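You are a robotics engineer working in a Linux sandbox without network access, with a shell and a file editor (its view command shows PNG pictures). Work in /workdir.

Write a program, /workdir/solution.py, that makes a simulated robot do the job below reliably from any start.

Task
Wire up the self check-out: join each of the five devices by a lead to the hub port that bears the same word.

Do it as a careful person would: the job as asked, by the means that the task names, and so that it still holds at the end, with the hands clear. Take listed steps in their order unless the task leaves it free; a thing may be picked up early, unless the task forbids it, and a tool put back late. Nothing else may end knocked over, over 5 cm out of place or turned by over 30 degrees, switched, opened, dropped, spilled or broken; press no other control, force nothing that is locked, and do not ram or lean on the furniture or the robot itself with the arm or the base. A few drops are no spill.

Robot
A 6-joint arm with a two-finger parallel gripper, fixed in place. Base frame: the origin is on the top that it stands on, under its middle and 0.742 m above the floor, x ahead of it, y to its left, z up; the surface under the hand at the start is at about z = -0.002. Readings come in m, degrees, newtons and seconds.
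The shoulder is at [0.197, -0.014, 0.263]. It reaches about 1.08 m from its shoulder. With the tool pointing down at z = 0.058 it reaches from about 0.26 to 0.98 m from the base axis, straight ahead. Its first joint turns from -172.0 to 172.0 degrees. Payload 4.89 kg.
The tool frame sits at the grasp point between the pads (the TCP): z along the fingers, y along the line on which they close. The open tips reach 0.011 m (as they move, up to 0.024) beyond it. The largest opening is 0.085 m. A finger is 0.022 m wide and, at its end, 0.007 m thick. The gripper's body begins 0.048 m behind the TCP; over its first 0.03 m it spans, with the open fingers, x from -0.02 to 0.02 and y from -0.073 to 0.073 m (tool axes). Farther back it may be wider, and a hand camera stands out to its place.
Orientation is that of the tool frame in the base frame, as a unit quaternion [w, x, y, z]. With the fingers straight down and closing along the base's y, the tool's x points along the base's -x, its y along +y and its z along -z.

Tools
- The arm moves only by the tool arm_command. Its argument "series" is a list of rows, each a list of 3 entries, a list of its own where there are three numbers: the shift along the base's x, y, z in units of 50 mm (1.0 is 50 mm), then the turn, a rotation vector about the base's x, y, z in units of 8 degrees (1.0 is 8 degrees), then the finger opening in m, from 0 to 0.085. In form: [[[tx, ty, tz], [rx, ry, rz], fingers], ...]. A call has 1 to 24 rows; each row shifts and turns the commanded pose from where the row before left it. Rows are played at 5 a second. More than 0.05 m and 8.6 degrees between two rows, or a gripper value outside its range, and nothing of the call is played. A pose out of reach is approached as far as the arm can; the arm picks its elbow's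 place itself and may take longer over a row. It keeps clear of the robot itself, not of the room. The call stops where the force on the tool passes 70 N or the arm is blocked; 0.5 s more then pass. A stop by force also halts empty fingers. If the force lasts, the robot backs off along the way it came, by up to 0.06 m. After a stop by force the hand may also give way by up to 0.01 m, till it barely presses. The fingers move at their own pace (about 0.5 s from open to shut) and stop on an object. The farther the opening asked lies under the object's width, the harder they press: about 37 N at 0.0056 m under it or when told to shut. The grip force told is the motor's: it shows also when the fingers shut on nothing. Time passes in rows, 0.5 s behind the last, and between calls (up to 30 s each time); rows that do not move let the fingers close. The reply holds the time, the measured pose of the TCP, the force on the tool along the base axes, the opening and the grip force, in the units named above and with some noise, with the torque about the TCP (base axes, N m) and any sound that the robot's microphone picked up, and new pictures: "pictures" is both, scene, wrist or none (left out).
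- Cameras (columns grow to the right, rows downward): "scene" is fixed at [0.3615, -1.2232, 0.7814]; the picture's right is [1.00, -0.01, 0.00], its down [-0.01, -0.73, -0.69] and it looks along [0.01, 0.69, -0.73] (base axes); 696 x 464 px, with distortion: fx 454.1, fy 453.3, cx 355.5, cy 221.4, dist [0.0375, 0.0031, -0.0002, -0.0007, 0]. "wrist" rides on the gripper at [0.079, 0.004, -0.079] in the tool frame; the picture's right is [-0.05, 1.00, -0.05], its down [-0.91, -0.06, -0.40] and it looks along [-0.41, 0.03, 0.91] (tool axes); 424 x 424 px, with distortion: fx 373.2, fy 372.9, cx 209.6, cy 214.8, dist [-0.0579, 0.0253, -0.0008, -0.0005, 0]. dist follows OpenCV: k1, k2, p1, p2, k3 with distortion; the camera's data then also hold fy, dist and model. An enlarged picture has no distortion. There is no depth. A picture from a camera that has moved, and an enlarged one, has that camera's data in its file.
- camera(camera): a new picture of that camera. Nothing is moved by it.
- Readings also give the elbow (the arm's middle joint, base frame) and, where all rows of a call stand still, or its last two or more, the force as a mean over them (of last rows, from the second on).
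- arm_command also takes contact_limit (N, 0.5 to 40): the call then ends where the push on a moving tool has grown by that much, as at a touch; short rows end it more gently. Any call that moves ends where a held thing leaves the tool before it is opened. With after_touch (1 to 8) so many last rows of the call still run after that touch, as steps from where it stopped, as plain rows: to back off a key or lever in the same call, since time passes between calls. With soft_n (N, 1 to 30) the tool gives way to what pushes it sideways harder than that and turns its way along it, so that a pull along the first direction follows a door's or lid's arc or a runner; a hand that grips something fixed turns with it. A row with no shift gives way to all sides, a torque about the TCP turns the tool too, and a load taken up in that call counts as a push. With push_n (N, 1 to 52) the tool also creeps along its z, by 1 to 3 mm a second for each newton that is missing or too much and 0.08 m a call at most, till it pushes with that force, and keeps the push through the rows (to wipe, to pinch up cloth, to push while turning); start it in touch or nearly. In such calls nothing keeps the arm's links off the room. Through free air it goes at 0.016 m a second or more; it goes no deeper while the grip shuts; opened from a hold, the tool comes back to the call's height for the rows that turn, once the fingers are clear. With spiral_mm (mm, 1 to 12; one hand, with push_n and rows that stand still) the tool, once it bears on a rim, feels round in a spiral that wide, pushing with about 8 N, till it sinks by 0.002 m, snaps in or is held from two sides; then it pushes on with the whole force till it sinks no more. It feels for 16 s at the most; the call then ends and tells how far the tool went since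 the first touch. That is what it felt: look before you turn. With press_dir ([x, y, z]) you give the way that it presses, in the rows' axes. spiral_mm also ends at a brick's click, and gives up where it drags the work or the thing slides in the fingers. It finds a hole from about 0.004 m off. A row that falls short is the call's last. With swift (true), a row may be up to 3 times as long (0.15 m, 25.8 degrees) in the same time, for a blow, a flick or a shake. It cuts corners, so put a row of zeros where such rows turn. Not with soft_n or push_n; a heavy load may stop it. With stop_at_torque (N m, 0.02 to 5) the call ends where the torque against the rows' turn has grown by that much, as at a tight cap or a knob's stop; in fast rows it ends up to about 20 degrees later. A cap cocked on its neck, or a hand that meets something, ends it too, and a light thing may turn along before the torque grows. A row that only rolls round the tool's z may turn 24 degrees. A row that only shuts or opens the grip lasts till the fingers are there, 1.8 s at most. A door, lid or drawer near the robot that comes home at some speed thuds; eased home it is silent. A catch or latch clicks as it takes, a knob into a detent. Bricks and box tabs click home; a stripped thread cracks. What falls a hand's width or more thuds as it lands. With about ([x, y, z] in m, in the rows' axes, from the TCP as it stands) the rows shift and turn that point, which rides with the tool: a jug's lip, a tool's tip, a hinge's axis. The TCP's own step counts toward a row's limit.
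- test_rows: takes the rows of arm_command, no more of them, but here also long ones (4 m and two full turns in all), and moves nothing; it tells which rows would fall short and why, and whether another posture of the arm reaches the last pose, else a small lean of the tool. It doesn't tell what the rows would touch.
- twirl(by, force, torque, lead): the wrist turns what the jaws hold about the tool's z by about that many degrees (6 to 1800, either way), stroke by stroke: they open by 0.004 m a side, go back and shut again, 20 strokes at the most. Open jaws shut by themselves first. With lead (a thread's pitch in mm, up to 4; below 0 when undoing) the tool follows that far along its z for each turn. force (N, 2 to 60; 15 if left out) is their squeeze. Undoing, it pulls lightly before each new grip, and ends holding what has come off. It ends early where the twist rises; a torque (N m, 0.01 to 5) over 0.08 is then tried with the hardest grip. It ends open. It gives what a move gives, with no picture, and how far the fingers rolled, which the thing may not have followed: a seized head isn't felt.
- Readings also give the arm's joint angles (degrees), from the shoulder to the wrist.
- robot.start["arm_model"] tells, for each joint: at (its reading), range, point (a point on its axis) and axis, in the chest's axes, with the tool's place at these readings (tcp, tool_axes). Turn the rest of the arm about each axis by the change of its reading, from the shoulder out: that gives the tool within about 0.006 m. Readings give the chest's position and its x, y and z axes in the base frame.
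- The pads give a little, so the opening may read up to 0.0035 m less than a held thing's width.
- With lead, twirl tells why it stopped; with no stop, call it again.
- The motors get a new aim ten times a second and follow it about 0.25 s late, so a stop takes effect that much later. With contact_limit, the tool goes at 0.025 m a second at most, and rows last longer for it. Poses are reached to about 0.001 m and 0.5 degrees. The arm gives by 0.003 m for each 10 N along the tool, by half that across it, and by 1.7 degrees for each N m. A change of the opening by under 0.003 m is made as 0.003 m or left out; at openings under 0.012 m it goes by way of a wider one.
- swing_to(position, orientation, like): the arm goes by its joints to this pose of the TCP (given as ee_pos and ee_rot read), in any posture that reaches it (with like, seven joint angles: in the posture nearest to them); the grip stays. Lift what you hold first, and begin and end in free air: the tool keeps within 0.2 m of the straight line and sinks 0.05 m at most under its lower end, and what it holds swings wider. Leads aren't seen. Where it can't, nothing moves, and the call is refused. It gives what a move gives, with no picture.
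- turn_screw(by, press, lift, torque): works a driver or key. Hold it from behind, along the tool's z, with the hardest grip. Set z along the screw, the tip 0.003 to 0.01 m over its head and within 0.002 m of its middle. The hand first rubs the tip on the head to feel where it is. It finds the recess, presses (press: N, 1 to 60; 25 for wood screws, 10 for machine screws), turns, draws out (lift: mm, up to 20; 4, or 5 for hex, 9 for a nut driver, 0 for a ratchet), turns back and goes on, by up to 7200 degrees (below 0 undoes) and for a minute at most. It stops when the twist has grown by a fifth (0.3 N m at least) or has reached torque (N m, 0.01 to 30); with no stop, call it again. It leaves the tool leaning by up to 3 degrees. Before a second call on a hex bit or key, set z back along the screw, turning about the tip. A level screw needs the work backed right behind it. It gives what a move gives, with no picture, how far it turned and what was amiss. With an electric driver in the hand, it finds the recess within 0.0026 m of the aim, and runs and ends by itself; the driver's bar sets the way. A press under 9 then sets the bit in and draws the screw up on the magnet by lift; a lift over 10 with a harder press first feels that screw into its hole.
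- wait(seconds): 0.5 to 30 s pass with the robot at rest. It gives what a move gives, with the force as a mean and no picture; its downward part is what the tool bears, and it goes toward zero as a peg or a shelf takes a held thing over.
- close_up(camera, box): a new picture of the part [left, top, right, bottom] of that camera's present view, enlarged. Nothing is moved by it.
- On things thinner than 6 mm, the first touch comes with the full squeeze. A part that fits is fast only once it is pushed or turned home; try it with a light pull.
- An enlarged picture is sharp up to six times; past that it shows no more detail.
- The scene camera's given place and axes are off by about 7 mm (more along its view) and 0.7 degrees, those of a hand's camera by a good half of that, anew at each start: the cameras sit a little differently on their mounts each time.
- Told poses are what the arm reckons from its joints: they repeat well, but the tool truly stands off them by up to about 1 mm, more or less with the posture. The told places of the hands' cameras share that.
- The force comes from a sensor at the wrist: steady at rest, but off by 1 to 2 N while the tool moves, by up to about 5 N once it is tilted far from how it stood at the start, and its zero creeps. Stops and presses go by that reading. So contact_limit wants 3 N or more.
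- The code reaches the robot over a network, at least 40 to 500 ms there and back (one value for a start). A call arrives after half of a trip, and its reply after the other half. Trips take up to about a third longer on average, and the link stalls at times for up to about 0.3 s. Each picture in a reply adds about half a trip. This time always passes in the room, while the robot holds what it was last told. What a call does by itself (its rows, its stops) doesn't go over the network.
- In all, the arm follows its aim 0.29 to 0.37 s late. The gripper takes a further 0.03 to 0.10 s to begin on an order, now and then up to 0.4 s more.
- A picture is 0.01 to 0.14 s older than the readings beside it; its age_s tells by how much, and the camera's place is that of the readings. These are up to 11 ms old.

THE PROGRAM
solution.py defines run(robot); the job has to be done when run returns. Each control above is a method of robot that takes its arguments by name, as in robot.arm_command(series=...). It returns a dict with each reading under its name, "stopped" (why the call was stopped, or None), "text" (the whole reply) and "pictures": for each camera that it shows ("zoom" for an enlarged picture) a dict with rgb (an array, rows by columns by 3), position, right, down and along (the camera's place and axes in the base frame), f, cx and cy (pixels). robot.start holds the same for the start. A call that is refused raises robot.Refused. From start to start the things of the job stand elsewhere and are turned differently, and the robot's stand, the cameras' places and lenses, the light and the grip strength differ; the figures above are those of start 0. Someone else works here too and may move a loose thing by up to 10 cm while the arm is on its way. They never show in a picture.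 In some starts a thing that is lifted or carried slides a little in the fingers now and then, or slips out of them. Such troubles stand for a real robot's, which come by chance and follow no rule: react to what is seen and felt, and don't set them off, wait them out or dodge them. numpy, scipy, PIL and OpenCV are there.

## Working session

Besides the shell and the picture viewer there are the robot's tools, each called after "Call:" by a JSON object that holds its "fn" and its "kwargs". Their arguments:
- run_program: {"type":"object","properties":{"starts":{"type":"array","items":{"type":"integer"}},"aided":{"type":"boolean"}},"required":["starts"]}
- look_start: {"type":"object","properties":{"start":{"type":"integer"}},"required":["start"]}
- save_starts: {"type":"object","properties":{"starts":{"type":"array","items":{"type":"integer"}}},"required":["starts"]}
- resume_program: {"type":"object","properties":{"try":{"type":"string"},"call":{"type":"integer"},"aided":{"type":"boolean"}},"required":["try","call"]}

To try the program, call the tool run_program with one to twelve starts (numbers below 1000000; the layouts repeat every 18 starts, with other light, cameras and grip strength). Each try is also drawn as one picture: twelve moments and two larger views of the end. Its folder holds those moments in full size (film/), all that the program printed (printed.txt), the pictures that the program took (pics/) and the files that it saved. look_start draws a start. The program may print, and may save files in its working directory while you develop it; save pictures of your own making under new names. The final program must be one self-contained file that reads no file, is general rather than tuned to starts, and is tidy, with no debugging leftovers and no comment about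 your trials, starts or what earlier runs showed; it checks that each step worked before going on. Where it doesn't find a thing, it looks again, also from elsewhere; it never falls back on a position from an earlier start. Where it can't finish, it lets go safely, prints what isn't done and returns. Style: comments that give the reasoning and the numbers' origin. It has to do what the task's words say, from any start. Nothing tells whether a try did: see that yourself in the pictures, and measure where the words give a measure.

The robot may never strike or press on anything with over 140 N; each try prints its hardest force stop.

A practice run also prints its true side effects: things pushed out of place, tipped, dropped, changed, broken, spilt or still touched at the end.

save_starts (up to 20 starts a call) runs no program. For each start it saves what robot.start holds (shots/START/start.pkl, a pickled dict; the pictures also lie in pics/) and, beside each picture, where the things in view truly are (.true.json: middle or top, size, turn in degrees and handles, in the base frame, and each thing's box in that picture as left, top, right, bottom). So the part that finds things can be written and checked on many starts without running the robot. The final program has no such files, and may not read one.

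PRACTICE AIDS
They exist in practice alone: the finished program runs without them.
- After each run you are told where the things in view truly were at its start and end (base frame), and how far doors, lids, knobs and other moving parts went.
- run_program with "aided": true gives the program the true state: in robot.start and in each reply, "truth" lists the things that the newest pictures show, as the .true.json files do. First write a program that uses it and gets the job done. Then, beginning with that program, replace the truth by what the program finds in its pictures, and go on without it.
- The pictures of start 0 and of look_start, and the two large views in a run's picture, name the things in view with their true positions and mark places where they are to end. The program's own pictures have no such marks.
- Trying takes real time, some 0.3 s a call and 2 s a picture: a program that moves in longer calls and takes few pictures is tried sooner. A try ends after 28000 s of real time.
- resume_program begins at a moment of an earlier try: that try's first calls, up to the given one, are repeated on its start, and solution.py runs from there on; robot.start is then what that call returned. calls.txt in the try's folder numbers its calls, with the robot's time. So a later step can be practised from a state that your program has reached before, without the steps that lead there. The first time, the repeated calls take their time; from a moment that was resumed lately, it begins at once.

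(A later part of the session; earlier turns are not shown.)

View /workdir/v/a.png

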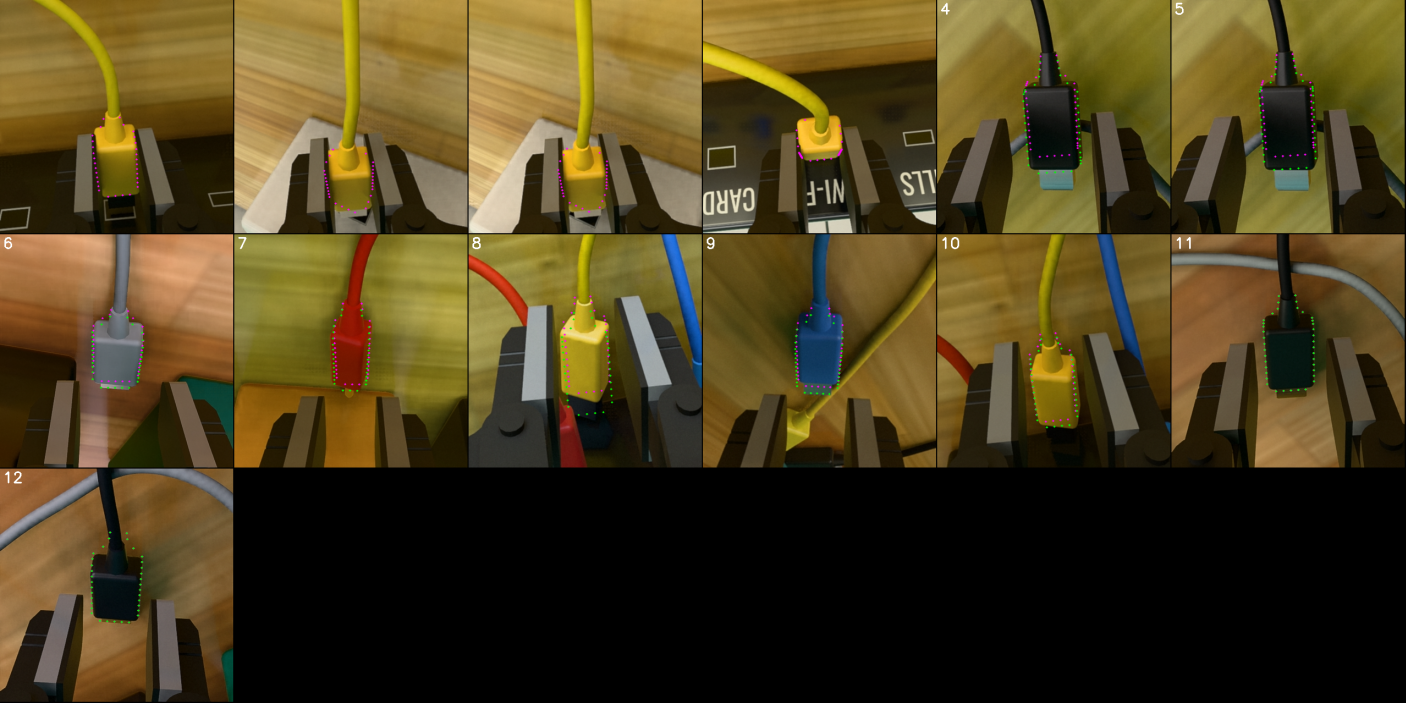

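```bash
cd /workdir && wc -l src/*.py && cat src/a_head.py src/b_arm.py
```

```text
  129 src/a_head.py
  335 src/b_arm.py
   70 src/c_hub.py
   88 src/d_cal.py
  165 src/e_ports.py
  260 src/f_plugs.py
  259 src/g_grasp.py
  190 src/h_handle.py
  228 src/i_main.py
 1724 total
import copy
import functools
import itertools
from collections import namedtuple

import cv2
import numpy as np
from scipy import ndimage, optimize, spatial
from scipy.spatial.transform import Rotation

UP = np.array([0.0, 0.0, 1.0])
MM = 0.001


# ---------------------------------------------------------------- geometry

def unit(v):
    v = np.asarray(v, float)
    return v / np.linalg.norm(v, axis=-1, keepdims=True)


def turn(axis, degrees):
    """Rotation matrix of so many degrees about an axis."""
    return Rotation.from_rotvec(unit(axis) * np.radians(degrees)).as_matrix()


def from_rotvec(v):
    return Rotation.from_rotvec(v).as_matrix()


def to_rotvec(rot):
    return Rotation.from_matrix(rot).as_rotvec()


def angle_between(a, b):
    return np.degrees(np.arccos(np.clip(unit(a) @ unit(b), -1, 1)))


class Pose:
    """A frame: its origin p and its axes, the columns of R."""

    def __init__(self, p=(0, 0, 0), rot=np.eye(3)):
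        self.p, self.R = np.array(p, float), np.array(rot, float)

    def __matmul__(self, other):
        return Pose(self.p + self.R @ other.p, self.R @ other.R)

    def inverse(self):
        return Pose(-self.R.T @ self.p, self.R.T)

    def out(self, points):
        """Points given in this frame, told in its parent frame."""
        return np.asarray(points, float) @ self.R.T + self.p

    def into(self, points):
        """Points given in the parent frame, told in this one."""
        return (np.asarray(points, float) - self.p) @ self.R

    def shifted(self, by):
        return Pose(self.p + by, self.R)


def level_pose(p, heading):
    """A frame with z up whose x points along the heading (degrees)."""
    return Pose(p, turn(UP, heading))


def heading_of(direction):
    return np.degrees(np.arctan2(direction[1], direction[0]))


def pose_of(reply):
    w, x, y, z = reply["ee_rot"]
    return Pose(reply["ee_pos"], Rotation.from_quat([x, y, z, w]).as_matrix())


def grid(frame, first, second, axes=(0, 1)):
    """Base-frame points of a grid laid along two axes of a frame."""
    return (frame.p + np.asarray(first)[:, None, None] * frame.R[:, axes[0]]
            + np.asarray(second)[None, :, None] * frame.R[:, axes[1]])


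class View:
    """A picture with the camera that took it."""

    def __init__(self, picture, correction=Pose()):
        self.rgb = picture["rgb"].astype(np.float32)
        self.focal = np.array([picture["f"], picture.get("fy", picture["f"])])
        self.centre = np.array([picture["cx"], picture["cy"]])
        self.dist = np.array(picture.get("dist", np.zeros(5)), float)
        axes = np.column_stack([picture[k] for k in ("right", "down", "along")])
        self.told = Pose(picture["position"], Rotation.from_matrix(axes).as_matrix())
        self.pose = self.told @ correction
        self.fingers = np.zeros(self.rgb.shape[:2], np.uint8)

    def project(self, points):
        """Pixels (column, row) of points; far outside for those not in front of the lens."""
        local = self.pose.into(points)
        depth = np.maximum(local[..., 2], 1e-6)
        x, y = local[..., 0] / depth, local[..., 1] / depth
        k1, k2, p1, p2, k3 = self.dist
        r2 = np.minimum(x * x + y * y, 1.2)     # the lens model holds inside the picture only
        gain = 1 + r2 * (k1 + r2 * (k2 + r2 * k3))
        x, y = np.clip(x, -9, 9), np.clip(y, -9, 9)
        bent = np.stack([x * gain + 2 * p1 * x * y + p2 * (r2 + 2 * x * x),
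                         y * gain + 2 * p2 * x * y + p1 * (r2 + 2 * y * y)], -1)
        return bent * self.focal + self.centre

    def local_rays(self, pixels):
        """Unit directions of pixels in the camera's own frame."""
        flat = (np.reshape(pixels, (-1, 1, 2)) - self.centre) / self.focal
        flat = cv2.undistortPoints(flat, np.eye(3), self.dist)[:, 0]
        return unit(np.column_stack([flat, np.ones(len(flat))]))

    def shows(self, points, margin=0):
        pixels = self.project(points)
        size = np.array(self.rgb.shape[1::-1])
        return np.all((pixels >= margin) & (pixels <= size - 1 - margin), -1)

    def sees(self, points):
        """Which of a 2-D array of points are in the picture and not where the fingers are."""
        return self.shows(points, 3) & (self.sample(points, self.fingers) == 0)

    def sample(self, points, image=None):
        """The picture (or an image made from it) at a 2-D array of points."""
        return cv2.remap(self.rgb if image is None else image,
                         self.project(points).astype(np.float32), None,
                         cv2.INTER_LINEAR, borderMode=cv2.BORDER_REPLICATE)


# ---------------------------------------------------------------- the arm

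OPEN = 0.085
TIP = 0.024             # how far the nearly shut fingers reach beyond the TCP
LEAD_ROOM = 0.04        # the empty hand travels at least this far over the table, clear of the leads
PAD_HALF = 0.011        # half a finger's width
PLATE = ((-0.14, -0.215, -1), (0.153, 0.14, 0.105))      # corners of the block that the robot stands on
DOWN = np.diag([-1.0, 1.0, -1.0])       # the tool in a level frame: fingers down, closing along y, the camera behind


class Trouble(Exception):
    """A step did not work."""


def box_distance(points, low, high):
    """Distance of points from an axis-parallel box, below zero inside it."""
    beyond = np.maximum(np.asarray(low) - points, points - np.asarray(high))
    return np.linalg.norm(np.maximum(beyond, 0), axis=-1) + np.minimum(beyond.max(-1), 0)


def device_boxes(right, left):
    """Boxes that hold any of the devices: one for the housing, one for aerials or paper farther back."""
    return [((0, right, -1), (0.2, left, 0.1)), ((0.045, right + 0.015, -1), (0.2, left - 0.015, 0.17))]


def hand_outline(opening):
    """Balls (x, y, z, radius in the tool frame) at the corners of the hand. The pads may come 4 mm nearer than the rest."""
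    gap = opening / 2
    corners = [(PAD_HALF, gap + 0.007, TIP, -0.004), (0.014, gap + 0.028, -0.018, 0), (0.02, gap + 0.01, -0.035, 0),
               (0.008, 0.068, -0.065, 0.005)]
    balls = [(a * x, b * y, z, r) for x, y, z, r in corners for a in (-1, 1) for b in (-1, 1)]
    balls += [(-0.054, y, z, 0) for y in (-0.018, 0.018) for z in (-0.083, -0.122)]
    return np.array(balls + [(0.086, 0, -0.097, 0.025), (0, 0, -0.125, 0.04), (0, 0, -0.18, 0.042)])


class Kinematics:
    """Closed-form joint angles of the arm, elbow up, and its clearance.

    The wrist has two postures: it sets the hand off from the forearm's end outward (1) or inward (-1).
    """

    def __init__(self, start):
        model = start["arm_model"]
        point = np.array(model["point"]) + start["chest position"]
        across = np.array(model["axis"][1])
        self.pivot = point[0]
        self.upper_side, self.fore_side, self.wrist_side = (point[[1, 3, 5]] - point[0]) @ across
        self.upper = np.linalg.norm(np.cross(point[3] - point[1], across))
        self.fore = np.linalg.norm(point[4] - point[3])
        self.wrist, self.hand = np.abs(np.array(model["axis"][5:]) @ np.subtract(model["tcp"], model["point"][5]))
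        self.ranges = np.delete(np.array(model["range"]), 2, 0)
        self.posture = 1
        self.table = 0.0
        self.row = None         # frame at the foot of the housings' fronts: x into them, y along them to the left
        self.housings = device_boxes(-0.55, 0.55)

    def in_posture(self, posture):
        other = copy.copy(self)
        other.posture = posture
        return other

    def solve(self, p, rot):
        """For n tool poses: the joint angles, the degrees left to the nearest limit, the links as balls."""
        z = rot[:, :, 2]
        centre = p - self.hand * z - self.pivot
        radius = np.hypot(centre[:, 0], centre[:, 1])
        swing = np.arctan2(centre[:, 1], centre[:, 0]) - np.arcsin(np.minimum(self.wrist_side / radius, 1))
        ahead = np.stack([np.cos(swing), np.sin(swing), 0 * swing], -1)
        across = np.cross(UP, ahead)
        sideways = np.sum(z * across, -1)
        outward = unit(np.cross(z, across))
        axis = self.posture * outward
        end = centre - self.wrist * axis
        out, high = np.sum(end * ahead, -1), end[:, 2]
        cosine = (out ** 2 + high ** 2 - self.upper ** 2 - self.fore ** 2) / (2 * self.upper * self.fore)
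        bend = np.arccos(np.clip(cosine, -1, 1))
        lift = np.arctan2(out, high) - np.arctan2(self.fore * np.sin(bend), self.upper + self.fore * np.cos(bend))
        nod = lift + bend + np.arctan2(outward[:, 2], np.sum(outward * ahead, -1)) - np.pi * (self.posture < 0)
        roll = np.arctan2(np.sum(rot[:, :, 1] * axis, -1), -np.sum(rot[:, :, 0] * axis, -1))
        joints = np.degrees(np.stack([swing, lift, bend, nod, self.posture * np.arccos(sideways), roll], -1))
        spare = np.minimum(joints - self.ranges[:, 0], self.ranges[:, 1] - joints).min(-1)
        # Near its three singular postures the arm follows badly: those count as limits too.
        spare = np.min([spare, joints[:, 2] - 12, 70 - np.abs(np.abs(joints[:, 4]) - 90),
                        (radius - self.wrist_side - 0.03) * 500], 0)

        elbow = self.upper * (np.sin(lift)[:, None] * ahead + np.cos(lift)[:, None] * UP)
        forearm_end = end + (self.fore_side - self.wrist_side) * across
        forearm_start = elbow + self.fore_side * across
        upper_arm = [self.upper_side * across + k * elbow for k in np.linspace(0, 1, 7)]
        forearm = [forearm_start + k * (forearm_end - forearm_start) for k in np.linspace(0, 1, 7)]
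        return joints, spare, np.stack(upper_arm + forearm + [end, centre], 1) + self.pivot

    def forward(self, joints):
        """Tool places and axes for n sets of joint angles."""
        swing, lift, bend, nod, tilt, roll = np.radians(joints).T[..., None]
        ahead = np.hstack([np.cos(swing), np.sin(swing), 0 * swing])
        across = np.cross(UP, ahead)

        def leaning(angle):
            return np.sin(angle) * ahead + np.cos(angle) * UP
        axis = leaning(lift + bend - nod + np.pi / 2)
        z = np.sin(tilt) * np.cross(across, axis) + np.cos(tilt) * across
        x = -np.cos(roll) * axis - np.sin(roll) * np.cross(z, axis)
        p = (self.pivot + self.wrist_side * across + self.upper * leaning(lift) + self.fore * leaning(lift + bend)
             + self.wrist * axis + self.hand * z)
        return p, np.stack([x, np.cross(z, x), z], -1)

    def joint_way(self, start, goal):
        """Tool poses, each one row from the last, while all joints turn evenly."""
        count = 1
        while True:
            p, rot = self.forward(np.linspace(start, goal, count + 1))
            spins = np.linalg.norm(to_rotvec(rot[1:] @ rot[:-1].swapaxes(1, 2)), axis=1)
            longest = max(np.linalg.norm(np.diff(p, axis=0), axis=1).max() / 0.048, np.degrees(spins.max()) / 8.3,
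                          np.abs(goal - start).max() / count / 12)
            if longest <= 1:
                return [Pose(*pair) for pair in zip(p[1:], rot[1:])]
            count = int(count * longest) + 1

    def check(self, poses, opening, working=False):
        """For each pose: the joint angles, the spare degrees, and the spare room (below zero is too near).

        A travelling hand keeps 20 mm from the room and stays over the leads. A working one may come within 4 mm.
        """
        p, rot = np.array([pose.p for pose in poses]), np.array([pose.R for pose in poses])
        joints, spare, links = self.solve(p, rot)
        outline = hand_outline(opening)
        hand = p[:, None] + np.einsum("nij,kj->nki", rot, outline[:, :3])
        balls = np.concatenate([hand, links[:, 7:]], 1)

        room = [balls[..., 2] - self.table - (0 if working else LEAD_ROOM)]
        if self.row is not None:
            local = self.row.into(balls)
            room += [box_distance(local, *box) for box in self.housings] + [0.27 - local[..., 0]]     # and the wall
        room = np.min(room, 0) - np.concatenate([outline[:, 3], [0.065] * 9]) - (0.004 if working else 0.02)

        # The robot's own parts, as large as test_rows shows that it takes them, and 8 mm more.
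        stand = np.min([box_distance(balls, *PLATE),
                        np.linalg.norm(balls[..., :2] - (-0.1, -0.146), axis=-1) - 0.035,       # the post on the plate
                        box_distance(balls, self.pivot - 0.2 * UP, self.pivot) - 0.07], 0)      # the arm's foot
        stand -= np.concatenate([outline[:, 3], [0.077] * 7, [0.06] * 2])
        limbs = np.linalg.norm(hand[:, :, None] - links[:, None, :14], axis=-1)
        limbs -= outline[:, 3, None] + np.repeat([0.085, 0.043], 7)
        return joints, spare, np.min([room.min(1), stand.min(1) - 0.008, limbs.min((1, 2)) - 0.008], 0)

    def workable(self, poses, opening=0.024):
        """Can the arm work through these poses, without its wrist flipping round between two of them?"""
        joints, spare, room = self.check(poses, opening, working=True)
        return spare.min() > 2 and room.min() > 0 and np.abs(np.diff(joints, axis=0)).max(initial=0) < 60

    def clear_of(self, pose, opening):
        """The nearest pose to a working one from which the hand may travel."""
        shifts = sorted(itertools.product((0, -0.02, -0.04), (0, -0.03, 0.03), (0, 0.02, 0.04, 0.07, 0.1, 0.14)),
                        key=np.linalg.norm)
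        poses = [pose.shifted(self.row.R @ by) for by in shifts]
        _, spare, room = self.check(poses, opening)
        return poses[np.argmax(np.minimum(room, 0) + np.minimum(spare - 2, 0))]


def straight(start, goal, step=0.04, degrees=7.5):
    """Poses along the straight way, without the start."""
    spin = to_rotvec(goal.R @ start.R.T)
    count = int(max(np.linalg.norm(goal.p - start.p) / step, np.degrees(np.linalg.norm(spin)) / degrees)) + 1
    parts = np.arange(1, count + 1)[:, None] / count
    return [Pose(p, rot @ start.R) for p, rot in zip(start.p + parts * (goal.p - start.p), from_rotvec(parts * spin))]


def through(poses, **pace):
    """Poses along straight ways from the first pose through the others."""
    return [pose for a, b in zip(poses, poses[1:]) for pose in straight(a, b, **pace)]


class Arm:
    """Moves the robot and takes its pictures."""

    def __init__(self, robot):
        self.robot = robot
        self.kin = Kinematics(robot.start)
        self.snaps = 0
        self.note(robot.start)
        self.opening = min(self.width, OPEN)
        self.correction = Pose()
        self.lens = View(robot.camera(camera="wrist")["pictures"]["wrist"])
        self.told_mount = self.pose.inverse() @ self.lens.told

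    def note(self, reply):
        self.pose = pose_of(reply)
        self.force = np.array(reply["ft_force"])
        self.width = reply["grip_width"]
        self.snaps += "snap" in reply.get("text", "").partition("heard:")[2]
        self.joints = np.delete(np.array(reply["joint angles"]), 2)
        self.kin.posture = np.sign(self.joints[4])
        return reply

    def order(self, control, **arguments):
        try:
            return self.note(control(**arguments))
        except self.robot.Refused as refusal:
            raise Trouble(f"the robot refuses a move: {refusal}") from refusal

    @property
    def mount(self):
        return self.told_mount @ self.correction

    def play(self, poses, opening=None, **options):
        """Run through the poses, a row for each; ends early where the robot stops."""
        self.opening = self.opening if opening is None else opening
        rows = [[((b.p - a.p) / 0.05).tolist(), (np.degrees(to_rotvec(b.R @ a.R.T)) / 8).tolist(), float(self.opening)]
                for a, b in zip([self.pose] + poses, poses)]
        for first in range(0, len(rows), 24):
            reply = self.order(self.robot.arm_command, series=rows[first:first + 24], **options)
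            if reply["stopped"]:
                break
        return reply

    def line(self, goal, step=0.04, **options):
        return self.play(straight(self.pose, goal, step), **options)

    def shift(self, by, step=0.04, **options):
        return self.line(self.pose.shifted(by), step, **options)

    def grip(self, opening):
        return self.play([self.pose], opening)

    def resting_force(self):
        self.play([self.pose] * 2)
        return self.force

    def settle_at(self, goal):
        """Take out the millimetre by which a long move misses."""
        for _ in range(2):
            if (np.linalg.norm(goal.p - self.pose.p) > 0.25 * MM
                    or np.degrees(np.linalg.norm(to_rotvec(goal.R @ self.pose.R.T))) > 0.25):
                self.line(goal)

    def way_to(self, goal, opening):
        """A clear way for the empty hand, by the joints: direct, else with the shoulder and elbow raised."""
        (here, there), _, at_ends = self.kin.check([self.pose, goal], opening)
        for shoulder, elbow in ((0, 0), (4, 0), (4, 8), (12, 0), (0, 20), (12, 15), (-10, 35), (25, 10), (10, 40)):
            raised = np.array([0, -shoulder, -elbow, -shoulder - elbow, 0, 0])
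            for stops in ([here, (here + there) / 2 + raised, there], [here, here + raised, there + raised, there]):
                way = [pose for pair in zip(stops, stops[1:]) for pose in self.kin.joint_way(*pair)]
                if self.kin.check(way, opening)[2].min() > np.clip(at_ends.min(), -0.004, 0.003) - 0.003:
                    return way
        raise Trouble("no clear way")

    def go_to(self, goal, opening):
        """Travel with the empty hand. Out of tight places and into them it goes straight and slowly."""
        wider = max(opening, self.opening)
        start, end = self.kin.clear_of(self.pose, wider), self.kin.clear_of(goal, opening)
        if np.any(start.p != self.pose.p):
            self.line(start, 0.02)
        way = self.way_to(end, opening) + [end]         # the row that stands still lets the arm come to rest
        if np.any(end.p != goal.p):
            way += straight(end, goal, 0.015) + [goal]
        self.play(way, opening)
        if np.linalg.norm(self.pose.p - goal.p) > 0.006:
            raise Trouble("the arm fell short")

    def set_posture(self, posture):
        """Turn the wrist over if need be, high over the table before the hub, at a pose that both postures reach."""
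        if posture != self.kin.posture:
            swing = self.kin.check([self.kin.row @ Pose([-0.1, 0, 0.25], DOWN)], 0)[0][0, 0]
            pose = Pose(*(part[0] for part in self.kin.forward([[swing, 20, 105, 150, 90, -90]])))
            self.go_to(pose, self.opening)
            joints = self.kin.in_posture(posture).check([pose], 0)[0][0]
            self.order(self.robot.swing_to, position=pose.p.tolist(), like=np.insert(joints, 2, 0).tolist(),
                       orientation=np.roll(Rotation.from_matrix(pose.R).as_quat(), 1).tolist())
            if posture != self.kin.posture:
                raise Trouble("the wrist did not turn over")

    def aim_camera(self, target, stations, rolls=range(0, 360, 20), opening=OPEN):
        """Aim the hand camera at a point, if it can be done. Stations are (offset of the camera from the point, cost)."""
        poses, costs = [], []
        hand = self.mount.inverse()
        spins = [Pose(rot=turn(UP, roll)) @ hand for roll in rolls]
        for offset, cost in stations:
            along = -unit(offset)
            right = unit(np.cross(self.kin.row.R[:, 0] + 0.5 * UP, along))
            camera = Pose(target + offset, np.column_stack([right, np.cross(along, right), along]))
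            poses += [camera @ spin for spin in spins]
            costs += [cost] * len(spins)
        joints, spare, clearance = self.kin.check(poses, opening)
        travel = np.abs(joints - self.joints)
        costs = np.array(costs) + (travel.max(1) + travel.mean(1)) / 200
        downward = np.array([pose.R[2, 2] < -0.3 for pose in poses])
        usable = np.flatnonzero((spare > 4) & (clearance > 0) & downward)
        for index in usable[np.argsort(costs[usable])][:8]:
            try:
                self.go_to(poses[index], opening)
                return True
            except Trouble:
                continue
        return False

    def scene_picture(self):
        return View(self.robot.camera(camera="scene")["pictures"]["scene"])

    def hand_view(self, picture):
        """A picture of the hand camera, with the fingers marked in it."""
        view = View(picture, self.correction)
        tip = np.interp(self.width, (0.02, 0.05, OPEN), (TIP, 0.021, 0.011))
        for side in (-1, 1):
            corners = [(x, side * (self.width / 2 + y), z) for x in (-PAD_HALF, PAD_HALF)
                       for y, z in ((0, tip), (0.007, tip), (0.013, tip - 0.006), (0, -0.03), (0.03, -0.02))]
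            cv2.fillConvexPoly(view.fingers, cv2.convexHull(view.project(self.pose.out(corners)).astype(np.int32)), 255)
        view.fingers = ndimage.maximum_filter(view.fingers, 2 * int(view.focal[0] / 200) + 1)       # 0.6 mm more
        return view

    def picture(self):
        return self.hand_view(self.robot.camera(camera="wrist")["pictures"]["wrist"])

    def close_up(self, target, width):
        """An enlarged picture of about so many metres round a point."""
        self.lens.pose = self.pose @ self.mount
        size = self.lens.rgb.shape[0]
        half = int(np.clip(self.lens.focal[0] * width / 2 / self.lens.pose.into(target)[2], size / 12, size / 2))
        u, v = np.clip(self.lens.project(target), half, size - half).astype(int).tolist()
        reply = self.robot.close_up(camera="wrist", box=[u - half, v - half, u + half, v + half])
        return self.hand_view(reply["pictures"]["zoom"])


def stations(frame, distance, elevation, bearing=0):
    """Camera places round the wanted one; bearing 0 looks along the frame's x. Costs grow with the deviation."""
    def offset(rise, side):
        return frame.R @ turn(UP, side) @ [-np.cos(np.radians(rise)), 0, np.sin(np.radians(rise))]
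    wanted = offset(elevation, bearing)
    found = []
    for rise, side, stretch in itertools.product((-30, -20, -10, 0, 10, 20), (0, -15, 15, -30, 30, -60, 60, -90, 90),
                                                 (1, 0.8, 1.25, 1.6)):
        direction = offset(elevation + rise, bearing + side)
        found.append((direction * distance * stretch, angle_between(direction, wanted) / 15 + 2 * abs(stretch - 1)))
    return found
```

```bash
cd /workdir && cat src/h_handle.py
```

```text
# ---------------------------------------------------------------- handling a plug

PUSH_STEP = 1.5 * MM    # adds about 5 N where the plug does not move
STIFFNESS = 5000        # N/m: the arm gives by 2 mm for 10 N, about
# Tries at a port: mm sideways and upward, degrees of roll, and the rise in N that tells a stuck nose. A port
# draws the nose in from about 1.3 mm aside and 2 mm above or below. A cord's twist can leave a plug rolled in the pads.
PECKS = ((0, 0, 0, 7), (0, 0, 0, 10), (0, 1.8, 0, 7), (0, -1.8, 0, 7), (0, 0, 6, 10), (0, 0, -6, 10),
         (1.7, 0, 0, 7), (-1.7, 0, 0, 7), (0, 0, 0, 18))


def drawn_off(kin, pose):
    """Where the open fingers go from a plug: up, and back along their length if the arm can."""
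    away = pose.shifted(0.015 * UP - 0.025 * pose.R[:, 2])
    return away if kin.workable([away]) else pose.shifted(0.04 * UP)


class Handling:
    """The moves with one plug. While it is held, grip is the tool's frame in the plug's."""

    def __init__(self, arm, lead):
        self.arm, self.lead = arm, lead
        self.grip = None

    @property
    def plug(self):
        return self.arm.pose @ self.grip.inverse()

    def view_of(self, plug):
        return self.arm.close_up(plug.out(self.lead.middle), 0.085)

    def move(self, poses):
        """Move with the plug, but not against a pull of its cord."""
        for _ in range(3):
            stopped = self.arm.play(poses, contact_limit=7)["stopped"]
            if self.arm.width < 2 * MM:
                raise Trouble("the plug slipped out of the fingers")
            if not stopped:
                return
            poses = poses[np.argmin([np.linalg.norm(pose.out(-0.2 * UP) - self.arm.pose.out(-0.2 * UP)) for pose in poses]):]
        raise Trouble("something holds the plug back")

    def look_again(self, plug, eye):
        """Find a lying plug from just over it, since it may have been moved while the arm was on its way.

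        From behind, the camera tells well where the plug lies sideways, but not lengthwise. One that rests on
        a cord is higher than it was taken to be, on the line of sight from the eye that saw it last.
        """
        view, sight = self.view_of(plug), eye - plug.out(self.lead.middle)
        fits = [fit_plug([view], self.lead, plug.shifted(sight * z / sight[2]), (0.15, 1.5, 0, 0, 0, 1), 2 * MM)
                for z in np.arange(0, 0.025, 3 * MM)]
        best = max(fits, key=lambda fit: fit[1])
        if best[1] > max(0.45, fits[0][1] + 0.25):
            return best[0]
        if fits[0][1] > 0.35 or self.lead.shows_at(plug, view):
            return fits[0][0]
        raise Trouble("the plug is not where it was")

    def take(self, plug, grip, opening, eye):
        arm, lead = self.arm, self.lead
        arm.go_to((plug @ grip).shifted(HOVER * UP), opening)
        arm.play(through([arm.pose] + [(plug @ grip).shifted(0.028 * UP)] * 2, step=0.015))
        plug = self.look_again(plug, eye)
        arm.settle_at((plug @ grip).shifted(0.014 * UP))
        if arm.line(plug @ grip, 0.003, contact_limit=4)["stopped"]:
            arm.shift(0.5 * MM * UP)
        if arm.pose.p[2] - (plug @ grip).p[2] > 5 * MM:
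            raise Trouble("a finger came down on something")
        arm.grip(0)
        if arm.width > lead.width + 2 * MM + lead.height * abs(grip.R[2, 1]):       # a cord beside it is caught too
            arm.grip(arm.width + 4 * MM)
            arm.settle_at((plug @ grip).shifted(4 * MM * UP))
            arm.grip(0)
        if arm.width < 2 * MM:
            raise Trouble("the fingers shut on nothing")
        self.grip = plug.inverse() @ arm.pose

    def carry(self, goal, sidestep=(0, 0)):
        self.move(carrying_way(self.arm.kin.row, self.lead, self.plug, goal, self.grip, sidestep))

    def look_in_hand(self, tolerance):
        """See how the plug sits now. Between the pads it can slide and pitch; less than the tolerance is taken for noise."""
        view, tip = self.view_of(self.plug), [self.lead.nose, 0, 0]
        plug, _ = fit_plug([view], self.lead, self.plug, (1.5, 0.5, 1, 0.1, 3, 0.5), 2 * MM)
        if edge_profiles(view, self.lead, plug, 0.4 * MM)[1].max(1).sum() < 1:
            raise Trouble("the plug sits askew in the fingers")
        _, aside, up = self.plug.into(plug.out(tip))
        self.grip = (plug if abs(up) > tolerance else self.plug @ Pose([0, aside, 0])).inverse() @ self.arm.pose

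    def push(self, port, as_far_as, zero, firmness=np.inf):
        """Push in steps, giving way sideways, till the plug is so far in, or home, or stuck. Gives the last force."""
        arm, trail, snaps, past_snap = self.arm, [], self.arm.snaps, 0
        force = np.zeros(3)
        while past_snap < 2 and len(trail) < 40:
            sideways = np.sign(force[1:]) * np.maximum(np.abs(force[1:]) - 1, 0) / STIFFNESS
            arm.shift(port.R @ [PUSH_STEP, *np.clip(sideways, -0.6 * MM, 0.6 * MM)])
            depth, force = port.into(self.plug.p)[0], (arm.force - zero) @ port.R
            past_snap += arm.snaps > snaps
            trail.append((depth, -force[0]))
            # A plug that goes in moves on as the push grows. One that stands on the housing does not.
            stuck = any(depth - earlier < 0.5 * MM and -force[0] - push > firmness for earlier, push in trail)
            if depth > as_far_as or -force[0] > 48 or stuck and depth < -self.lead.nose + 4 * MM:
                break
        return force

    def ease(self, port, zero):
        """Take the load off the hand, so that it does not spring when the fingers open."""
        for _ in range(5):
            force = (self.arm.force - zero) @ port.R
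            if np.linalg.norm(force) < 2.5:
                return
            self.arm.shift(port.R @ force / STIFFNESS * 0.9)

    def insert(self, port, as_far_as):
        """Lower the carried plug before a port and push it in. Gives whether it was heard to snap home."""
        arm, nose = self.arm, self.lead.nose
        self.move([port @ Pose([-nose - 0.006, 0, 0]) @ self.grip] * 2)
        for count, (y, z, roll, firmness) in enumerate(PECKS):
            self.look_in_hand(0 if count == 1 else 2 * MM)
            before = port @ Pose([-nose - 2 * MM, y * MM, z * MM], turn((1, 0, 0), roll)) @ self.grip
            if roll and not arm.kin.workable([before]):
                continue
            arm.settle_at(before)
            zero, snaps = arm.resting_force(), arm.snaps
            self.push(port, as_far_as, zero, firmness)
            entered = port.into(self.plug.p)[0] > -nose + 4 * MM
            self.ease(port, zero)
            if entered or arm.snaps > snaps:
                return arm.snaps > snaps
            self.move([arm.pose.shifted(-0.005 * port.R[:, 0])])
        raise Trouble("the plug does not go into its port")

    def press_home(self, port):
        """Push on a plug's back, with the fingers round its relief: a stiff port wants more than the pads' friction.

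        Gives whether it was heard or felt to be home.
        """
        arm, lead = self.arm, self.lead
        rot = port.R.T @ arm.pose.R
        arm.grip(lead.width + 0.01)
        self.grip = Pose([-lead.body, 0, 0] - rot @ (-PAD_HALF, 0, TIP), rot)
        arm.settle_at(port @ Pose([2 * MM - lead.nose, 0, 0]) @ self.grip)
        arm.grip(2 * lead.radii[0] - 1 * MM)
        zero, snaps = arm.resting_force(), arm.snaps
        push = -self.push(port, 3 * MM, zero)[0]
        home = arm.snaps > snaps or push > 30 and port.into(self.plug.p)[0] > -2 * MM
        self.ease(port, zero)
        return home

    def release(self):
        self.arm.grip(self.lead.width + 0.01)
        self.grip = None
        self.arm.line(drawn_off(self.arm.kin, self.arm.pose), 0.015)

    def lay_down(self, place):
        self.arm.line(place @ self.grip, 0.005, contact_limit=5)
        self.release()

    def take_anew(self, port, grip):
        """Stand the plug half way in a port, which holds it, and draw it out again in another grip."""
        arm = self.arm
        self.insert(port, -0.45 * self.lead.nose)
        plug = port @ Pose([port.into(self.plug.p)[0], 0, 0])
        arm.grip(0.028)
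        self.grip = None
        arm.line(plug @ grip)
        arm.settle_at(plug @ grip)
        arm.grip(0)
        self.grip = grip
        arm.line(port @ Pose([-self.lead.nose - STAND_OFF, 0, 0]) @ grip, 0.003)

    def pull_cord(self, way):
        arm = self.arm
        arm.go_to(way[0].shifted(HOVER * UP), CORD_OPENING)
        arm.line(way[0].shifted(0.014 * UP), 0.015)
        if arm.line(way[0], 0.003, contact_limit=4)["stopped"]:
            arm.shift(0.5 * MM * UP)
        arm.grip(0)
        arm.play(way[1:], contact_limit=7)
        self.release()

    def give_up(self):
        """After a mishap: set down what the fingers may hold, and get them clear."""
        if self.grip and self.arm.width > 2 * MM:
            row = self.arm.kin.row
            x, _, z = row.into(self.plug.p)
            self.arm.shift(min(0, -self.lead.nose - STAND_OFF - x) * row.R[:, 0], 0.005, contact_limit=20)
            self.arm.shift((self.lead.height / 2 - z) * UP, 0.005, contact_limit=5)
        self.release()
```

```bash
cd /workdir && cat src/i_main.py
```

```text
# ---------------------------------------------------------------- the job

# Looks for a lost plug, round the table before its port: (ahead, aside, distance, elevation, bearing).
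SEARCH = [(ahead, aside, *station) for ahead, *station in (
    (-0.11, 0.33, 85, 0), (-0.07, 0.25, 50, 0), (-0.24, 0.3, 65, 180), (-0.12, 0.26, 50, 90), (-0.12, 0.26, 50, -90))
    for aside in (0, -0.15, 0.15)]


def attempt(action, *arguments):
    """A part of the job that fails is reported, and the rest goes on."""
    try:
        return action(*arguments)
    except Trouble as trouble:
        print(trouble)
        return None


class Wiring:
    """Keeps track of the ten plugs and works till all are in their ports."""

    def __init__(self, arm, pairs):
        self.arm, self.row = arm, arm.kin.row
        arm.kin.housings = housings(pairs, self.row)
        scale = np.ptp(self.row.into([on_hub.p for on_hub, _ in pairs])[:, 1]) / 0.192      # all sizes vary together
        pairs = sorted(pairs, key=lambda pair: np.linalg.norm(pair[0].p - pair[1].p))
        self.leads, self.ends = [Lead(name, scale) for name in LEADS], []
        for lead in self.leads:         # of two leads of a kind, the shorter gets the nearer device
            pair = next((pair for pair in pairs if pair[0].kind == lead.kind), None)
            if pair is None:
                raise Trouble(f"no ports fit the {lead.name} lead")
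            pairs.remove(pair)
            frames = [Pose(port.p, self.row.R) for port in pair]
            self.ends += [End(arm.kin, lead, frame, frames[0]) for frame in frames]
        self.planner = Planner(arm.kin, self.ends)
        self.last_handled = None

    def confirmed(self, lead, guess, known):
        """Check a guess in an enlarged picture. Gives the plug's frame, or None.

        Cords and wood fit the outline by 0.45 at most. A known plug that has not moved may be half hidden and fit worse.
        """
        spot = guess.out(lead.middle)
        view = self.arm.close_up(spot, 0.088)
        in_ports = np.reshape([end.port.out(lead.middle) for end in self.ends if end.lead is lead and end.seated], (-1, 3))
        fits = [fit_lying(view, lead, start) for start in [guess] + plug_guesses(view, lead, spot, 0.016, self.row, 2)]
        for plug, quality in sorted(fits, key=lambda fit: -merit(view, lead, *fit)):
            sight = unit(plug.out(lead.middle) - view.pose.p)
            if (quality > (0.33 if lead.apart(plug, known) < 2 * MM else 0.47) and lead.shows_at(plug, view)
                    and view.sees(plug.out([[(0, 0, 0), (-lead.body - lead.relief / 2, 0, 0)]])).all()
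                    and np.all(np.linalg.norm(np.cross(in_ports - view.pose.p, sight), axis=1) > 0.015)):
                return plug
        return None

    def plugs_in(self, view, lead, spot, radius):
        """The lying plugs of a lead that a picture shows. New ones, and any at the spot, are checked enlarged."""
        ends, found = [end for end in self.ends if end.lead is lead and not end.seated], []
        known = [end.plug for end in ends if end.plug]
        fits = [fit_lying(view, lead, guess) for guess in plug_guesses(view, lead, spot, radius, self.row, 6)]
        guesses = [plug for plug, quality in sorted(fits, key=lambda fit: -fit[1]) if quality > 0.57]
        for plug in guesses + [plug for plug in known if np.linalg.norm(plug.p - spot) < 0.03]:
            if len(found) == len(ends) or lead.apart(plug, found) < 0.012:
                continue
            if lead.apart(plug, known) > 2 * MM or np.linalg.norm(plug.p - spot) < 0.03:
                plug = self.confirmed(lead, plug, known)
            if plug and lead.apart(plug, found) > 0.012:
                found.append(plug)
        return found

    def look_at(self, spot, distance, elevation=85, bearing=0):
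        """Look at a part of the table and bring what is known of the lying plugs up to date. Gives the picture."""
        self.arm.set_posture(1)
        if not self.arm.aim_camera(spot, stations(self.row, distance, elevation, bearing)):
            return None
        view = self.arm.picture()
        self.planner.note_cords(view)
        for lead in self.leads:
            ends = [end for end in self.ends if end.lead is lead and not end.seated]
            if not ends:
                continue
            plugs = self.plugs_in(view, lead, spot, 0.6 * distance)
            plugs += [end.plug for end in ends
                      if end.plug and np.linalg.norm(end.plug.p - spot) > 0.03 and lead.apart(end.plug, plugs) > 0.02]
            plugs = plugs[:len(ends)]
            for end in ends:
                end.plug = None
            apart = [[np.sum((end.port.p - plug.p) ** 2) for plug in plugs] for end in ends]
            for a, b in zip(*optimize.linear_sum_assignment(apart)):        # this way no lead crosses itself
                ends[a].plug = plugs[b]
        return view

    def draw_out(self, end):
        """Draw a plug that could not be taken where it lies some way by its cord."""
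        for bearing in (0, 180):
            view = end.plug and self.look_at(end.plug.out([-0.12, 0, 0]), 0.33, 75, bearing)
            pull = view and end.plug and self.planner.cord_pull(end, cord_behind(view, end.lead, end.plug))
            if pull:
                posture, way = pull
                spot, end.plug = end.plug.p + way[-1].p - way[1].p, None
                self.arm.set_posture(posture)
                Handling(self.arm, end.lead).pull_cord(way)
                self.look_at(spot, 0.33)
                return

    def gap_at(self, end):
        """How far the shoulder of the plug in a port stands off the housing, seen from above; None if no plug shows."""
        self.arm.set_posture(1)
        spot = end.port.out(end.lead.middle)
        for elevation, bearing in ((88, 0), (65, 60), (65, -60)):
            if self.arm.aim_camera(spot, stations(self.row, 0.25, elevation, bearing)):
                view = self.arm.close_up(spot, 0.085)
                plug, quality = search_plug(view, end.lead, end.port @ Pose([-0.004, 0, 0]), (4, 0.9, 0.1, 0, 0.1, 2))
                if quality > 0.5 and end.lead.shows_at(plug, view):
                    return -end.port.into(plug.p)[0]
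        return None

    def inspect(self, end):
        """Look at a port. Unless it is just as it should be, feel for its plug and press that home."""
        gap = self.gap_at(end)
        if (gap is None or gap > 2 * MM) if end.seated else gap is not None:
            hand, pose = Handling(self.arm, end.lead), end.port @ Pose([-0.01, 0, 0]) @ (end.regrip or end.grips[0])
            self.arm.set_posture(end.posture)
            self.arm.go_to(drawn_off(self.arm.kin, pose), end.lead.width + 0.01)
            self.arm.line(pose, 0.01)
            end.seated = hand.press_home(end.port)
            hand.release()
        if end.seated:
            end.plug = None

    def search(self):
        """Look for the plugs whose places are not known. One that was handled may have been left standing in a port."""
        for end in self.ends:
            while not (end.seated or end.plug) and end.looks < len(SEARCH):
                ahead, aside, *station = SEARCH[end.looks]
                end.looks += 1
                self.look_at(self.row.out([ahead, self.row.into(end.port.p)[1] + aside, 0]), *station)
                if end.looks == 1 and end.failed_grips and not end.plug:
                    for other in self.ends:
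                        if other.lead is end.lead and not other.seated:
                            self.inspect(other)

    def carry_out(self, plan):
        end, hand = plan.end, Handling(self.arm, plan.end.lead)
        end.tries, end.looks, self.last_handled = end.tries + 1, 0, end
        self.planner.cord_maps.clear()
        eye = (self.arm.pose @ self.arm.mount).p
        try:
            self.arm.set_posture(plan.posture)
            hand.take(end.plug, plan.grip, plan.opening, eye)
            hand.carry(plan.resting_place or end.first_port, plan.sidestep)
            if plan.resting_place:
                hand.lay_down(plan.resting_place)
                end.plug = plan.resting_place
                return
            if end.regrip:
                hand.take_anew(end.first_port, end.regrip)
                hand.carry(end.port)
            end.plug, end.seated = None, hand.insert(end.port, 3 * MM) or hand.press_home(end.port)
            hand.release()
        except Trouble as trouble:
            print(f"{end.name}: {trouble}")
            if hand.grip:
                end.plug = level_pose([*hand.plug.p[:2], self.row.p[2] + end.lead.height / 2], heading_of(hand.plug.R[:, 0]))
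            hand.give_up()
        if not end.seated:
            end.failed_grips.append(plan.grip)

    def step(self, patient):
        """Get on with one plug. Gives False when there is nothing that can be done."""
        self.search()
        plan = self.planner.choose(patient, self.last_handled)
        if not plan:
            return False
        if plan.resting_place:
            self.look_at(plan.resting_place.out(plan.end.lead.middle), 0.33)
        if plan.end.plug:
            spot = plan.end.plug.out(plan.end.lead.middle)
            self.look_at(spot, 0.24)            # cords drag plugs about, so the plan is made anew from a fresh look
            plan = self.planner.choose(patient, plan.end)
            if plan and np.linalg.norm(plan.end.plug.p - spot) < 0.03:
                self.carry_out(plan)
        return True

    def work_round(self, patient):
        """Plug in what can be plugged in, then look at every port."""
        for end in self.ends:
            end.tries = end.looks = 0
        for end in self.planner.at_hand(patient):       # left over from the last round
            attempt(self.draw_out, end)
        for _ in range(4 * len(self.ends)):
            if attempt(self.step, patient) is False:
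                break
        for end in sorted(self.ends, key=lambda end: self.row.into(end.port.p)[1]):
            attempt(self.inspect, end)

    def finish(self):
        """Work in rounds till all is done. The last round leaves no port free for another end."""
        for patient in (True, True, True, False):
            self.work_round(patient)
            if all(end.seated for end in self.ends):
                return


def survey(arm):
    """Find the hub, the ports and their words. Should that fail, it is begun again from where the arm then is."""
    for attempts_left in (2, 1, 0):
        try:
            find_hub(arm)
            calibrate(arm)
            return Wiring(arm, pair_ports(survey_ports(arm), arm.kin.row))
        except Trouble as trouble:
            if not attempts_left:
                raise
            print(f"{trouble}; looking again")


def run(robot):
    arm = Arm(robot)
    try:
        wiring = survey(arm)
    except Trouble as trouble:
        print(f"Not done: {trouble}. No lead has been touched.")
        return
    wiring.finish()
    arm.aim_camera(wiring.row.out([-0.05, 0, 0]), stations(wiring.row, 0.4, 70))        # the hand ends high up and open
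    left = [end.name for end in wiring.ends if not end.seated]
    print("Not done: " + ", ".join(left) + "." if left else "All five leads are plugged in at both ends.")
```

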